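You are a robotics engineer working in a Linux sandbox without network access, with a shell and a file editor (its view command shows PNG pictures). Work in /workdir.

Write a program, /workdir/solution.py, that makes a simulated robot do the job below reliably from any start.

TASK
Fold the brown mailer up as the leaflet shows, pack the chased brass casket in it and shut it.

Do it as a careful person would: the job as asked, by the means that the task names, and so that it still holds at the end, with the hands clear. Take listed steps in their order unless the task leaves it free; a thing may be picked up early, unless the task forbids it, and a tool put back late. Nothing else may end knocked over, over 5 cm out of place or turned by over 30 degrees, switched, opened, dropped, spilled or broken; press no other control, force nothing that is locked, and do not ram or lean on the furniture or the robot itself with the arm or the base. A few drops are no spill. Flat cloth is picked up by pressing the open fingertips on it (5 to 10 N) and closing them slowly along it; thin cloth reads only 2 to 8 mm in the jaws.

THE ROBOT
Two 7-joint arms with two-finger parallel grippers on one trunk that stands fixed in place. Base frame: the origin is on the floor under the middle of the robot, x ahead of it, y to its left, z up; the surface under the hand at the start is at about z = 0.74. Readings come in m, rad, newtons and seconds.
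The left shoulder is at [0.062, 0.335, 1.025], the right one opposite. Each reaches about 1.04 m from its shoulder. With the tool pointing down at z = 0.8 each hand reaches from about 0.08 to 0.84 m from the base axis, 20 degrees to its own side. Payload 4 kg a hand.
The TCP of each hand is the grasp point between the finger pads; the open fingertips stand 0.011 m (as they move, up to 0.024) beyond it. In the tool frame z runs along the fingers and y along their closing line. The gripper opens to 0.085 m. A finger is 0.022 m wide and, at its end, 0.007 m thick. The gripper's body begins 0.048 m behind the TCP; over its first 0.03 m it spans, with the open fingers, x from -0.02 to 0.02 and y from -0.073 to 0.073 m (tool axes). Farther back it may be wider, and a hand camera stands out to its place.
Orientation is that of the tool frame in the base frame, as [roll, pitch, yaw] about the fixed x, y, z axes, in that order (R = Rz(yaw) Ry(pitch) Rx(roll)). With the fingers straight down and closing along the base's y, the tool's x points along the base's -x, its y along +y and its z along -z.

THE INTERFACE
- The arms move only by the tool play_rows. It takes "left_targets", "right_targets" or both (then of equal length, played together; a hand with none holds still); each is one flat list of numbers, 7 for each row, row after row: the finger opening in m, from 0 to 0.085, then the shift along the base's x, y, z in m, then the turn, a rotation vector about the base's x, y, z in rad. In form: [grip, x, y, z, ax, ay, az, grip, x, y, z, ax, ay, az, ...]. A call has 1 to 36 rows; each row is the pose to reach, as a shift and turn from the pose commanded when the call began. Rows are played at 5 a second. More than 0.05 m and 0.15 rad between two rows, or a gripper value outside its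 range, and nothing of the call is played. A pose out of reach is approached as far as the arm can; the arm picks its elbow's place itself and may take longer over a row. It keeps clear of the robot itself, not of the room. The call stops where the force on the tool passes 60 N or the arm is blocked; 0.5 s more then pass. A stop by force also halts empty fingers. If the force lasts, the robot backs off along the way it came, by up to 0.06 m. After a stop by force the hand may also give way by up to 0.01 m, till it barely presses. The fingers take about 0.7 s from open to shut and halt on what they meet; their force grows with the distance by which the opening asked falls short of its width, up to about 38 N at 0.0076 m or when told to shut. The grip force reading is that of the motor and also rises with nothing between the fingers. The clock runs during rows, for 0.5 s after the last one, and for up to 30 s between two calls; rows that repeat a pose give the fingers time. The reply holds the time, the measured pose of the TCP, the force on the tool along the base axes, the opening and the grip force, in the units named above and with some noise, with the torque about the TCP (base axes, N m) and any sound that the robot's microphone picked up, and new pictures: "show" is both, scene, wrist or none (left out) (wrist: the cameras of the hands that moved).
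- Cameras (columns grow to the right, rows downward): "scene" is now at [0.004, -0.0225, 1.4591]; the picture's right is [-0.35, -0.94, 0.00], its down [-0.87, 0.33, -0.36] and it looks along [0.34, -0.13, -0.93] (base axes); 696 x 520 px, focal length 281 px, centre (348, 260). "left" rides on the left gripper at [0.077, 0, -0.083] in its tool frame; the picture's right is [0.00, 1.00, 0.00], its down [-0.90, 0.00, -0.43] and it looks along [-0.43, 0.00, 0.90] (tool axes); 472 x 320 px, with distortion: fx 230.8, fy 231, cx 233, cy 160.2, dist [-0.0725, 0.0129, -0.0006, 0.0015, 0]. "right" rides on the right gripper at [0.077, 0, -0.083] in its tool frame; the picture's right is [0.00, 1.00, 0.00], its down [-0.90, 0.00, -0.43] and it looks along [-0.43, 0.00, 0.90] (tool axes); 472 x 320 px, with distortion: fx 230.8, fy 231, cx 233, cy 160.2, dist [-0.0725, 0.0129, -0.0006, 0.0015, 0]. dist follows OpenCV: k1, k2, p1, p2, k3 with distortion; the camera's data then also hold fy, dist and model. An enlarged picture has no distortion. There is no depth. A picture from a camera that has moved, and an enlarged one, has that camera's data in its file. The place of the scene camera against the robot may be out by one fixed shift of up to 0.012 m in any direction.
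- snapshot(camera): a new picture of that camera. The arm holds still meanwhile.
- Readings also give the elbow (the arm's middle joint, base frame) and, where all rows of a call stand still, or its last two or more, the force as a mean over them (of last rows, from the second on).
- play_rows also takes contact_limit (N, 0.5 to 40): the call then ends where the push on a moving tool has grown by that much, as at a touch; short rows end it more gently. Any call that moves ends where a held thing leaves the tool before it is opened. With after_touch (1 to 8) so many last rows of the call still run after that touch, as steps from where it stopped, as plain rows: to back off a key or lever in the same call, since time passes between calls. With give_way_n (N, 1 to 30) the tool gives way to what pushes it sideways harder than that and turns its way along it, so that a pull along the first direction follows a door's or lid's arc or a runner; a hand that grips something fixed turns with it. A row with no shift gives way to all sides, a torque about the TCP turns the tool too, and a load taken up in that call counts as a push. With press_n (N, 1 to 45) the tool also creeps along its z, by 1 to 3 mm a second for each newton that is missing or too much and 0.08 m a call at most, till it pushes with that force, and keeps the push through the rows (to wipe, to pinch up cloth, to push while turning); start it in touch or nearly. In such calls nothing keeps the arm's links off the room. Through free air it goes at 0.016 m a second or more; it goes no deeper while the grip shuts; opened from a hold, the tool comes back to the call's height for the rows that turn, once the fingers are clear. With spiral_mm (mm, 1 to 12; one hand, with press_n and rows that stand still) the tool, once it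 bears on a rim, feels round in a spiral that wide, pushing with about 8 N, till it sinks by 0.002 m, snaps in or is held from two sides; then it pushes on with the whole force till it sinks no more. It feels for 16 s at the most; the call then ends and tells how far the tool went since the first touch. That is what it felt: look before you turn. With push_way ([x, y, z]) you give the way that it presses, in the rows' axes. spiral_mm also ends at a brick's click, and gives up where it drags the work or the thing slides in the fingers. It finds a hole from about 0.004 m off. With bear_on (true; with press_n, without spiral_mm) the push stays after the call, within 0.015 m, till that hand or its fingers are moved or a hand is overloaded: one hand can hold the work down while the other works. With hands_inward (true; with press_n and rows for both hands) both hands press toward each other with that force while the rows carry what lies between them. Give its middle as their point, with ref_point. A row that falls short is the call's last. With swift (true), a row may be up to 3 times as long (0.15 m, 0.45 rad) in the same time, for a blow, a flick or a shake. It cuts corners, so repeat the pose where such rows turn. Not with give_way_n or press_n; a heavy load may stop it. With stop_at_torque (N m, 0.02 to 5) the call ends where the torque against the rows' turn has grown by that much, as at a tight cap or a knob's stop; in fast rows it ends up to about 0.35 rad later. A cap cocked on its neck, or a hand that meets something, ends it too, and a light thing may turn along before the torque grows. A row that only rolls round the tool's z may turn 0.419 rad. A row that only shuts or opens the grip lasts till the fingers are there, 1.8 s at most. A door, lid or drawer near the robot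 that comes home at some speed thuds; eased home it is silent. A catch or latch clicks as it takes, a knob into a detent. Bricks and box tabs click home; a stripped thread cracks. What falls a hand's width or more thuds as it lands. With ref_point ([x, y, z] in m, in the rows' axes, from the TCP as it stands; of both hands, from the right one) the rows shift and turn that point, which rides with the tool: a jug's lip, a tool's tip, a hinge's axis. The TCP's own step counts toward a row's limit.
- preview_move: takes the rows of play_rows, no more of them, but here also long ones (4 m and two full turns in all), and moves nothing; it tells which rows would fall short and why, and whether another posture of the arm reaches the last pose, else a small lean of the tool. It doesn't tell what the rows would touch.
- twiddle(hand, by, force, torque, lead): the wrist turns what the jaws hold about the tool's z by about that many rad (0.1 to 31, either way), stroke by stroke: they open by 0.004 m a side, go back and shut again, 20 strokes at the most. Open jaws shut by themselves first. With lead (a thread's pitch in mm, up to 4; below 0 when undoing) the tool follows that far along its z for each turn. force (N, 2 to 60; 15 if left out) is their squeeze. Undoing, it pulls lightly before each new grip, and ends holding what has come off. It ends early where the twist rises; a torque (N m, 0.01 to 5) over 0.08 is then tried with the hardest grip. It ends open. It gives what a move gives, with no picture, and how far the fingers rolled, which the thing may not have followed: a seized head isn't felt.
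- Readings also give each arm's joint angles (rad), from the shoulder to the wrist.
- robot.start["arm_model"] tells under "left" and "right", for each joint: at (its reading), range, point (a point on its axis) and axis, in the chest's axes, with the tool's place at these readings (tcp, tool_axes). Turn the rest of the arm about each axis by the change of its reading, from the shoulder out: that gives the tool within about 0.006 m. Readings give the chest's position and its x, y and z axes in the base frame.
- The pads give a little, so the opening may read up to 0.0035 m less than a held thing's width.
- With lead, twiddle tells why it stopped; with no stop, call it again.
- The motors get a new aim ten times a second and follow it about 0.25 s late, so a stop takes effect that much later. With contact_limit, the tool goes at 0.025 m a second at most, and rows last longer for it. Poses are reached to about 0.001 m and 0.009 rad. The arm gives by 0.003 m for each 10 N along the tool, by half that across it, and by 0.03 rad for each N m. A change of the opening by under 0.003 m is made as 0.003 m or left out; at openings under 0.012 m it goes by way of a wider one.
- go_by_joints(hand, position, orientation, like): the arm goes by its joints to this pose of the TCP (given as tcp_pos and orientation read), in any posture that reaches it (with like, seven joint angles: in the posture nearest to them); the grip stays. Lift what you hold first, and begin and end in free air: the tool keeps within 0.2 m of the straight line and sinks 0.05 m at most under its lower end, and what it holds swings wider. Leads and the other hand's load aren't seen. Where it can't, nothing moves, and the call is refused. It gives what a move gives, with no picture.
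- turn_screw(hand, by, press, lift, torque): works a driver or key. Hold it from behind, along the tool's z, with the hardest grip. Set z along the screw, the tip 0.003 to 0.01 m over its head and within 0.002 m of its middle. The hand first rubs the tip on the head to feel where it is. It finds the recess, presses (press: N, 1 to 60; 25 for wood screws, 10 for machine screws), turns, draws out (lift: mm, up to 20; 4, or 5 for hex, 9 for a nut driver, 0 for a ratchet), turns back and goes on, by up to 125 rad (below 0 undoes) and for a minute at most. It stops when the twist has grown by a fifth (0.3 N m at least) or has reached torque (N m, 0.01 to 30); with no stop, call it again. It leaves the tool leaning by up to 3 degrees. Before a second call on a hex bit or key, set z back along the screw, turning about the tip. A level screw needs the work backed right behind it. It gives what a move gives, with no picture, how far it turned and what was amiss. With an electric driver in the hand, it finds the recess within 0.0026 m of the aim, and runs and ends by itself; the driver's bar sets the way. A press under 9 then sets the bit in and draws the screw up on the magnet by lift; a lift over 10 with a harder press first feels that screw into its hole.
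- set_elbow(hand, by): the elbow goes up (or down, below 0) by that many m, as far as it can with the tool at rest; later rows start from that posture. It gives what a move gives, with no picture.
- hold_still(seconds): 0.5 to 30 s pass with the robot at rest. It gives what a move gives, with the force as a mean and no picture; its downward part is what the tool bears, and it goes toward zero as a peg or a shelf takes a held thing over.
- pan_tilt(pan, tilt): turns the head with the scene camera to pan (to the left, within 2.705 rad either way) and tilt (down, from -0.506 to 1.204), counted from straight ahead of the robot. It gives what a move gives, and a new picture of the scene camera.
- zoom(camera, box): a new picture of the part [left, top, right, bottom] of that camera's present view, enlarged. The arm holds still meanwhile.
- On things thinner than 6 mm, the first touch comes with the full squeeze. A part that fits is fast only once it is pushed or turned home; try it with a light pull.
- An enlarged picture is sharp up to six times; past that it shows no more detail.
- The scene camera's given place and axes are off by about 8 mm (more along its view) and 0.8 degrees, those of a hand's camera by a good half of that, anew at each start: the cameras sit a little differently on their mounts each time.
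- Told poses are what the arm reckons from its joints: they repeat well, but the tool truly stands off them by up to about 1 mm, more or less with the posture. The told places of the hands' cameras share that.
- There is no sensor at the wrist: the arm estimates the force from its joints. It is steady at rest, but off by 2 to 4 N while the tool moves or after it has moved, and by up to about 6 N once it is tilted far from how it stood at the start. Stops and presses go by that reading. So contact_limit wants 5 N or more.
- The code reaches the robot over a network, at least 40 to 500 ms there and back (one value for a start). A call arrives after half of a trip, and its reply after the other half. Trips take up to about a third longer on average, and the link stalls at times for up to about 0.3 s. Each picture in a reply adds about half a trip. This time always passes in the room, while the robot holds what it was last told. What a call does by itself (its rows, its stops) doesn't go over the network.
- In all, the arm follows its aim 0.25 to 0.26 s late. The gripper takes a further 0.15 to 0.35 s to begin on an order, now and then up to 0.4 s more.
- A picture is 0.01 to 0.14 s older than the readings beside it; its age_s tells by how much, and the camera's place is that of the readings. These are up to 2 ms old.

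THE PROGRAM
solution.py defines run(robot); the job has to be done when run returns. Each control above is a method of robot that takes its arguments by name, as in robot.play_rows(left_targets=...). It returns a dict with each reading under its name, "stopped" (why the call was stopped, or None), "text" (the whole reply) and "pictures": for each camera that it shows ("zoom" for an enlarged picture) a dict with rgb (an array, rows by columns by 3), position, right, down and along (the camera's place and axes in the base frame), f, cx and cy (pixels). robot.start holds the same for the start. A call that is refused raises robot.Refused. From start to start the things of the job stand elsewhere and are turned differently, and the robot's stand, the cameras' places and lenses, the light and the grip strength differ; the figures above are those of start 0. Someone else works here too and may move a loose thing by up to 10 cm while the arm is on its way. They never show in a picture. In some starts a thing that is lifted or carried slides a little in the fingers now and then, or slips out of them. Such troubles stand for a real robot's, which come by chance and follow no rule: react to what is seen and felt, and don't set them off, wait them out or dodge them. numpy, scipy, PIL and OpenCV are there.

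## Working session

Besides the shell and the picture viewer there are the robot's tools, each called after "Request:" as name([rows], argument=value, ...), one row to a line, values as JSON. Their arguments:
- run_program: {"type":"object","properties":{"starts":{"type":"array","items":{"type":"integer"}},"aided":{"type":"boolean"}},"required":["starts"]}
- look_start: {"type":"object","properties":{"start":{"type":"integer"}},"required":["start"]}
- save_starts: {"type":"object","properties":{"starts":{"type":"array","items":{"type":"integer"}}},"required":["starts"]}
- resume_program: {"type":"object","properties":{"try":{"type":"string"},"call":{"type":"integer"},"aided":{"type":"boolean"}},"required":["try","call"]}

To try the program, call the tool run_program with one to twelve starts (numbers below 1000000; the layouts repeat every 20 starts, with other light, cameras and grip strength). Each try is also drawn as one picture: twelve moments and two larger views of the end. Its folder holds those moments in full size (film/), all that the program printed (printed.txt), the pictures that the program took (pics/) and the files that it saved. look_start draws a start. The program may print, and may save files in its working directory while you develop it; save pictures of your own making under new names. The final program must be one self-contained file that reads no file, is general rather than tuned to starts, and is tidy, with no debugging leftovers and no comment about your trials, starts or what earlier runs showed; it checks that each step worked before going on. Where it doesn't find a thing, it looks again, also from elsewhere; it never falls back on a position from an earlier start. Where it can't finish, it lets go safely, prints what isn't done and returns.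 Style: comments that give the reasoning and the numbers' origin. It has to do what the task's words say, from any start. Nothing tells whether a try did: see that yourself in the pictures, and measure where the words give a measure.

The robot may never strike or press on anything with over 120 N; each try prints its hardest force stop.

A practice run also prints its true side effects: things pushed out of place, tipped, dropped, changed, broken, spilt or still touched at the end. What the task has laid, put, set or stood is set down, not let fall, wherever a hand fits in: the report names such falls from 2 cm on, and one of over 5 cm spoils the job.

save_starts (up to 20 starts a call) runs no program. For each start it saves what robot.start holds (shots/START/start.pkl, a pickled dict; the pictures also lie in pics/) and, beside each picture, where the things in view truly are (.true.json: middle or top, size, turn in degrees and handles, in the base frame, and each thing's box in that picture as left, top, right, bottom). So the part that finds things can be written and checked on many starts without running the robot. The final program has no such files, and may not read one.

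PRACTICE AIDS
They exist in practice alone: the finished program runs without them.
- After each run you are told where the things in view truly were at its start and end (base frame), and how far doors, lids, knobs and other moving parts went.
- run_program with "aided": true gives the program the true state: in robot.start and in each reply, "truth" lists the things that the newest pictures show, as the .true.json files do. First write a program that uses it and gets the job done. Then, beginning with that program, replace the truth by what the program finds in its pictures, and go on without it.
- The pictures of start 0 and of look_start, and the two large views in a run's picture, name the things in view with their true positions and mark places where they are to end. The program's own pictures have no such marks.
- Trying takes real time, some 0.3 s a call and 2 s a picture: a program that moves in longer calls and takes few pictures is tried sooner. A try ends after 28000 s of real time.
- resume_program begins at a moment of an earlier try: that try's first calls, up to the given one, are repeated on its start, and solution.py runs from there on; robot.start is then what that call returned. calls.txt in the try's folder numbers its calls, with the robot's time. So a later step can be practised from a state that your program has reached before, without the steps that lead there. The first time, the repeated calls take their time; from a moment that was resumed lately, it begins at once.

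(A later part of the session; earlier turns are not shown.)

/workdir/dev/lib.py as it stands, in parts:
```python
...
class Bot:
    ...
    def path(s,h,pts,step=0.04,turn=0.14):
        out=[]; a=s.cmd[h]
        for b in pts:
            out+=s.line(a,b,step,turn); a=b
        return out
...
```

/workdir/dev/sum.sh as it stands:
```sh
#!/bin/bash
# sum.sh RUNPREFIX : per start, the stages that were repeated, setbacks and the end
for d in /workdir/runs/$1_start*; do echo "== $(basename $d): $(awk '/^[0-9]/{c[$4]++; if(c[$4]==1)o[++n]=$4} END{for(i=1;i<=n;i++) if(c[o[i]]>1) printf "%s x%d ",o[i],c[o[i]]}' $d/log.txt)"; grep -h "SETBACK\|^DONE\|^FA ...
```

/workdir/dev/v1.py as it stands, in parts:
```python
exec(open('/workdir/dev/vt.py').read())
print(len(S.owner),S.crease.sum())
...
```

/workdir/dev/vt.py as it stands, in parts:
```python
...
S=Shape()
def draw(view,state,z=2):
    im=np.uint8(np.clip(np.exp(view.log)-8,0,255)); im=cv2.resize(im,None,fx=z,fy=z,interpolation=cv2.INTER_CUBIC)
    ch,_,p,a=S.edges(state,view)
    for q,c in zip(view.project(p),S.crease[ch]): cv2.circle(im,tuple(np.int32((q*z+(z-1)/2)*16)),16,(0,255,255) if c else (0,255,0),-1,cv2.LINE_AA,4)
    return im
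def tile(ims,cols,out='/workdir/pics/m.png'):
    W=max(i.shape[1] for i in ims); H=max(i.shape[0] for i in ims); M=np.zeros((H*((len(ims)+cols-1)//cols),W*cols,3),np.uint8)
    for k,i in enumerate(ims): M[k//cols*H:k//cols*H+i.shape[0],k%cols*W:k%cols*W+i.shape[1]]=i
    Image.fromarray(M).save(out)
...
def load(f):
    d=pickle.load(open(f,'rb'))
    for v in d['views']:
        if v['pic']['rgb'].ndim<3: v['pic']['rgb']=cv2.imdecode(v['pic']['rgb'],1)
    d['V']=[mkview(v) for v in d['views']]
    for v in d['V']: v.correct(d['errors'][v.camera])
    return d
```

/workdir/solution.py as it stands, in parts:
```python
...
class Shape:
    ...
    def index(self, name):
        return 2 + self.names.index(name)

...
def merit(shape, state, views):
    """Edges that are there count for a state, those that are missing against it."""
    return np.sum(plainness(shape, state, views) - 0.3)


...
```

Request:
run_program(starts=[118,101,115], aided=true)

```text
start 118: the program ran to its end; ended at 761 s after 351 calls; force stops 0; side effects: none; picture: runs/061_start118/film.png
truly, at the start (base frame, m): brown mailer middle [0.434, -0.125, 0.741], turned -94.0 degrees; chased brass casket middle [0.466, 0.178, 0.756], turned 32.0 degrees; brown mailer inside top [0.438, -0.126, 0.743], turned -94.0 degrees; brown mailer left inner wall middle [0.447, 0.059, 0.741], turned to 0.0 degrees (shut 90.0, open 0.0); brown mailer left wall top middle [0.445, 0.028, 0.741], turned to 0.0 degrees (shut 90.0, open 0.0); brown mailer left outer wall middle [0.443, -0.004, 0.741], turned to -0.0 degrees (shut 90.0, open 0.0); brown mailer left back ear middle [0.523, -0.018, 0.741], turned to 0.0 degrees (shut 90.0, open 0.0); brown mailer right inner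 wall middle [0.422, -0.31, 0.741], turned to 0.0 degrees (shut 90.0, open 0.0); brown mailer right wall top middle [0.424, -0.279, 0.741], turned to 0.0 degrees (shut 90.0, open 0.0); brown mailer right outer wall middle [0.426, -0.247, 0.741], turned to -0.0 degrees (shut 90.0, open 0.0); brown mailer right back ear middle [0.507, -0.244, 0.741], turned to 0.0 degrees (shut 90.0, open 0.0); brown mailer right front ear middle [0.346, -0.233, 0.741], turned to -0.0 degrees (shut 90.0, open 0.0); brown mailer left lid wing middle [0.605, -0.034, 0.741], turned to 0.0 degrees (shut 90.0, open 0.0); brown mailer left front ear middle [0.361, -0.006, 0.741], turned to -0.0 degrees (shut 90.0, open 0.0); brown mailer right lid wing middle [0.591, -0.239, 0.741], turned to 0.0 degrees (shut 90.0, open 0.0); brown mailer back wall middle [0.517, -0.131, 0.741], turned to -0.0 degrees (shut 90.0, open 0.0)
truly, at the end (base frame, m): brown mailer middle [0.469, -0.139, 0.741], turned -86.0 degrees; chased brass casket middle [0.462, -0.14, 0.759], turned 94.0 degrees; brown mailer inside top [0.473, -0.139, 0.743], turned -86.0 degrees; brown mailer right wall top middle [0.475, -0.229, 0.798], turned to 92.9 degrees (shut 90.0, open 0.0); brown mailer left wall top middle [0.462, -0.049, 0.798], turned to 93.5 degrees (shut 90.0, open 0.0); brown mailer right outer wall middle [0.476, -0.233, 0.77], turned to 89.5 degrees (shut 90.0, open 0.0); brown mailer left outer wall middle [0.462, -0.046, 0.77], turned to 89.5 degrees (shut 90.0, open 0.0); brown mailer right inner wall middle [0.475, -0.225, 0.77], turned to 86.4 degrees (shut 90.0, open 0.0); brown mailer left front ear middle [0.432, -0.052, 0.769], turned to 89.5 degrees (shut 90.0, open 0.0); brown mailer left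 inner wall middle [0.462, -0.053, 0.77], turned to 85.8 degrees (shut 90.0, open 0.0); brown mailer right lid wing middle [0.475, -0.217, 0.776], turned to 101.5 degrees (shut 90.0, open 0.0); brown mailer left lid wing middle [0.464, -0.062, 0.776], turned to 101.5 degrees (shut 90.0, open 0.0); brown mailer left back ear middle [0.492, -0.047, 0.768], turned to 89.5 degrees (shut 90.0, open 0.0); brown mailer lid middle [0.469, -0.139, 0.796], turned to 91.5 degrees (shut 90.0, open 0.0); brown mailer front wall middle [0.415, -0.143, 0.77], turned to 89.4 degrees (shut 90.0, open 0.0); brown mailer tuck flap middle [0.418, -0.143, 0.769], turned to 88.0 degrees (shut 90.0, open 0.0)
truly, parts that move: brown mailer left inner wall turns from 90 (shut) to 0 (open) degrees: 0 at the start, -1.6 to 109.2 on the way, 85.8 at the end; brown mailer left wall top turns from 90 (shut) to 0 (open) degrees: 0 at the start, 0 to 99.5 on the way, 93.5 at the end; brown mailer left outer wall turns from 90 (shut) to 0 (open) degrees: -0 at the start, -0 to 90.5 on the way, 89.5 at the end; brown mailer left back ear turns from 90 (shut) to 0 (open) degrees: 0 at the start, -17.3 to 141.7 on the way, 89.5 at the end; brown mailer right inner wall turns from 90 (shut) to 0 (open) degrees: 0 at the start, -1.5 to 100.7 on the way, 86.4 at the end; brown mailer right wall top turns from 90 (shut) to 0 (open) degrees: 0 at the start, 0 to 97.9 on the way, 92.9 at the end; brown mailer right outer wall turns from 90 (shut) to 0 (open) degrees: -0 at the start, -0 to 90.4 on the way, 89.5 at the end; brown mailer right back ear turns from 90 (shut) to 0 (open) degrees: 0 at the start, -17.3 to 143.6 on the way, 89.5 at the end

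start 101: the program ran to its end; ended at 771 s after 342 calls; force stops 0; side effects: none; picture: runs/061_start101/film.png
truly, at the start (base frame, m): brown mailer middle [0.393, -0.074, 0.741], turned -107.0 degrees; chased brass casket middle [0.472, 0.204, 0.756], turned 112.0 degrees; brown mailer inside top [0.397, -0.075, 0.743], turned -107.0 degrees; brown mailer right lid wing middle [0.519, -0.221, 0.741], turned to 0.0 degrees (shut 90.0, open 0.0); brown mailer right back ear middle [0.437, -0.207, 0.741], turned to 0.0 degrees (shut 90.0, open 0.0); brown mailer right wall top middle [0.347, -0.221, 0.741], turned to 0.0 degrees (shut 90.0, open 0.0); brown mailer right outer wall middle [0.357, -0.19, 0.741], turned to -0.0 degrees (shut 90.0, open 0.0); brown mailer right inner wall middle [0.338, -0.251, 0.741], turned to 0.0 degrees (shut 90.0, open 0.0); brown mailer lid middle [0.549, -0.123, 0.741], turned to -0.0 degrees (shut 90.0, open 0.0); brown mailer back wall middle [0.472, -0.099, 0.741], turned to -0.0 degrees (shut 90.0, open 0.0); brown mailer left inner wall middle [0.448, 0.103, 0.741], turned to 0.0 degrees (shut 90.0, open 0.0); brown mailer tuck flap middle [0.623, -0.146, 0.741], turned to -0.0 degrees (shut 90.0, open 0.0); brown mailer left wall top middle [0.439, 0.073, 0.741], turned to 0.0 degrees (shut 90.0, open 0.0); brown mailer left outer wall middle [0.43, 0.042, 0.741], turned to -0.0 degrees (shut 90.0, open 0.0); brown mailer left front ear middle [0.35, 0.059, 0.741], turned to -0.0 degrees (shut 90.0, open 0.0); brown mailer right front ear middle [0.282, -0.158, 0.741], turned to -0.0 degrees (shut 90.0, open 0.0)
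truly, at the end (base frame, m): brown mailer middle [0.478, -0.141, 0.741], turned -82.0 degrees; chased brass casket middle [0.472, -0.143, 0.759], turned 98.0 degrees; brown mailer inside top [0.482, -0.14, 0.743], turned -82.0 degrees; brown mailer left wall top middle [0.465, -0.052, 0.798], turned to 93.2 degrees (shut 90.0, open 0.0); brown mailer right wall top middle [0.491, -0.23, 0.798], turned to 92.9 degrees (shut 90.0, open 0.0); brown mailer right front ear middle [0.461, -0.234, 0.769], turned to 89.5 degrees (shut 90.0, open 0.0); brown mailer left outer wall middle [0.465, -0.048, 0.77], turned to 89.5 degrees (shut 90.0, open 0.0); brown mailer right outer wall middle [0.492, -0.233, 0.77], turned to 89.5 degrees (shut 90.0, open 0.0); brown mailer left back ear middle [0.495, -0.047, 0.768], turned to 89.5 degrees (shut 90.0, open 0.0); brown mailer left inner wall middle [0.466, -0.055, 0.77], turned to 86.0 degrees (shut 90.0, open 0.0); brown mailer left lid wing middle [0.468, -0.064, 0.776], turned to 101.7 degrees (shut 90.0, open 0.0); brown mailer right inner wall middle [0.491, -0.226, 0.77], turned to 86.3 degrees (shut 90.0, open 0.0); brown mailer left front ear middle [0.435, -0.056, 0.769], turned to 89.5 degrees (shut 90.0, open 0.0); brown mailer right lid wing middle [0.49, -0.218, 0.776], turned to 101.6 degrees (shut 90.0, open 0.0); brown mailer right back ear middle [0.521, -0.226, 0.768], turned to 89.5 degrees (shut 90.0, open 0.0); brown mailer lid middle [0.479, -0.141, 0.796], turned to 91.5 degrees (shut 90.0, open 0.0)
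truly, parts that move: brown mailer right lid wing turns from 90 (shut) to 0 (open) degrees: 0 at the start, -1.8 to 172 on the way, 101.6 at the end; brown mailer right back ear turns from 90 (shut) to 0 (open) degrees: 0 at the start, -20.1 to 143.7 on the way, 89.5 at the end; brown mailer right wall top turns from 90 (shut) to 0 (open) degrees: 0 at the start, 0 to 98.8 on the way, 92.9 at the end; brown mailer right outer wall turns from 90 (shut) to 0 (open) degrees: -0 at the start, -0 to 90.4 on the way, 89.5 at the end; brown mailer right inner wall turns from 90 (shut) to 0 (open) degrees: 0 at the start, -1.5 to 109.5 on the way, 86.3 at the end; brown mailer lid turns from 90 (shut) to 0 (open) degrees: -0 at the start, -63.6 to 91.5 on the way, 91.5 at the end; brown mailer back wall turns from 90 (shut) to 0 (open) degrees: -0 at the start, -0.9 to 143.5 on the way, 91 at the end; brown mailer left inner wall turns from 90 (shut) to 0 (open) degrees: 0 at the start, -1.4 to 108.8 on the way, 86 at the end

start 115: the program ran to its end; ended at 775 s after 355 calls; force stops 0; side effects: none; picture: runs/061_start115/film.png
truly, at the start (base frame, m): brown mailer middle [0.328, -0.224, 0.741], turned -61.0 degrees; chased brass casket middle [0.402, 0.182, 0.756], turned 173.0 degrees; brown mailer inside top [0.332, -0.222, 0.743], turned -61.0 degrees; brown mailer left lid wing middle [0.422, -0.054, 0.741], turned to 0.0 degrees (shut 90.0, open 0.0); brown mailer left back ear middle [0.344, -0.085, 0.741], turned to 0.0 degrees (shut 90.0, open 0.0); brown mailer left wall top middle [0.253, -0.089, 0.741], turned to 0.0 degrees (shut 90.0, open 0.0); brown mailer left inner wall middle [0.238, -0.062, 0.741], turned to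 0.0 degrees (shut 90.0, open 0.0); brown mailer left outer wall middle [0.269, -0.117, 0.741], turned to -0.0 degrees (shut 90.0, open 0.0); brown mailer lid middle [0.471, -0.144, 0.741], turned to -0.0 degrees (shut 90.0, open 0.0); brown mailer back wall middle [0.4, -0.184, 0.741], turned to -0.0 degrees (shut 90.0, open 0.0); brown mailer tuck flap middle [0.538, -0.107, 0.741], turned to -0.0 degrees (shut 90.0, open 0.0); brown mailer right inner wall middle [0.418, -0.386, 0.741], turned to 0.0 degrees (shut 90.0, open 0.0); brown mailer right wall top middle [0.403, -0.358, 0.741], turned to 0.0 degrees (shut 90.0, open 0.0); brown mailer left front ear middle [0.202, -0.164, 0.741], turned to -0.0 degrees (shut 90.0, open 0.0); brown mailer right outer wall middle [0.387, -0.33, 0.741], turned to -0.0 degrees (shut 90.0, open 0.0); brown mailer right back ear middle [0.454, -0.284, 0.741], turned to 0.0 degrees (shut 90.0, open 0.0)
truly, at the end (base frame, m): brown mailer middle [0.474, -0.128, 0.741], turned -79.0 degrees; chased brass casket middle [0.469, -0.126, 0.759], turned 101.0 degrees; brown mailer inside top [0.478, -0.128, 0.743], turned -79.0 degrees; brown mailer left wall top middle [0.456, -0.04, 0.798], turned to 93.8 degrees (shut 90.0, open 0.0); brown mailer right wall top middle [0.492, -0.217, 0.798], turned to 92.9 degrees (shut 90.0, open 0.0); brown mailer right front ear middle [0.462, -0.223, 0.769], turned to 89.5 degrees (shut 90.0, open 0.0); brown mailer left outer wall middle [0.456, -0.037, 0.77], turned to 89.5 degrees (shut 90.0, open 0.0); brown mailer right outer wall middle [0.493, -0.22, 0.77], turned to 89.5 degrees (shut 90.0, open 0.0); brown mailer left back ear middle [0.486, -0.034, 0.768], turned to 89.5 degrees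 (shut 90.0, open 0.0); brown mailer left inner wall middle [0.457, -0.044, 0.77], turned to 85.5 degrees (shut 90.0, open 0.0); brown mailer right inner wall middle [0.491, -0.213, 0.77], turned to 86.4 degrees (shut 90.0, open 0.0); brown mailer left lid wing middle [0.46, -0.052, 0.776], turned to 101.5 degrees (shut 90.0, open 0.0); brown mailer right lid wing middle [0.49, -0.205, 0.776], turned to 101.5 degrees (shut 90.0, open 0.0); brown mailer left front ear middle [0.426, -0.046, 0.769], turned to 89.5 degrees (shut 90.0, open 0.0); brown mailer right back ear middle [0.521, -0.211, 0.768], turned to 89.5 degrees (shut 90.0, open 0.0); brown mailer lid middle [0.475, -0.128, 0.796], turned to 91.5 degrees (shut 90.0, open 0.0)
truly, parts that move: brown mailer left lid wing turns from 90 (shut) to 0 (open) degrees: 0 at the start, -0.7 to 172 on the way, 101.5 at the end; brown mailer left back ear turns from 90 (shut) to 0 (open) degrees: 0 at the start, -20.4 to 141.6 on the way, 89.5 at the end; brown mailer left wall top turns from 90 (shut) to 0 (open) degrees: 0 at the start, 0 to 99.5 on the way, 93.8 at the end; brown mailer left inner wall turns from 90 (shut) to 0 (open) degrees: 0 at the start, -0.3 to 108 on the way, 85.5 at the end; brown mailer left outer wall turns from 90 (shut) to 0 (open) degrees: -0 at the start, -0 to 90.5 on the way, 89.5 at the end; brown mailer lid turns from 90 (shut) to 0 (open) degrees: -0 at the start, -66.5 to 91.5 on the way, 91.5 at the end; brown mailer back wall turns from 90 (shut) to 0 (open) degrees: -0 at the start, -1 to 143.7 on the way, 91 at the end; brown mailer tuck flap turns from 90 (shut) to 0 (open) degrees: -0 at the start, -0 to 104.9 on the way, 88 at the end
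```

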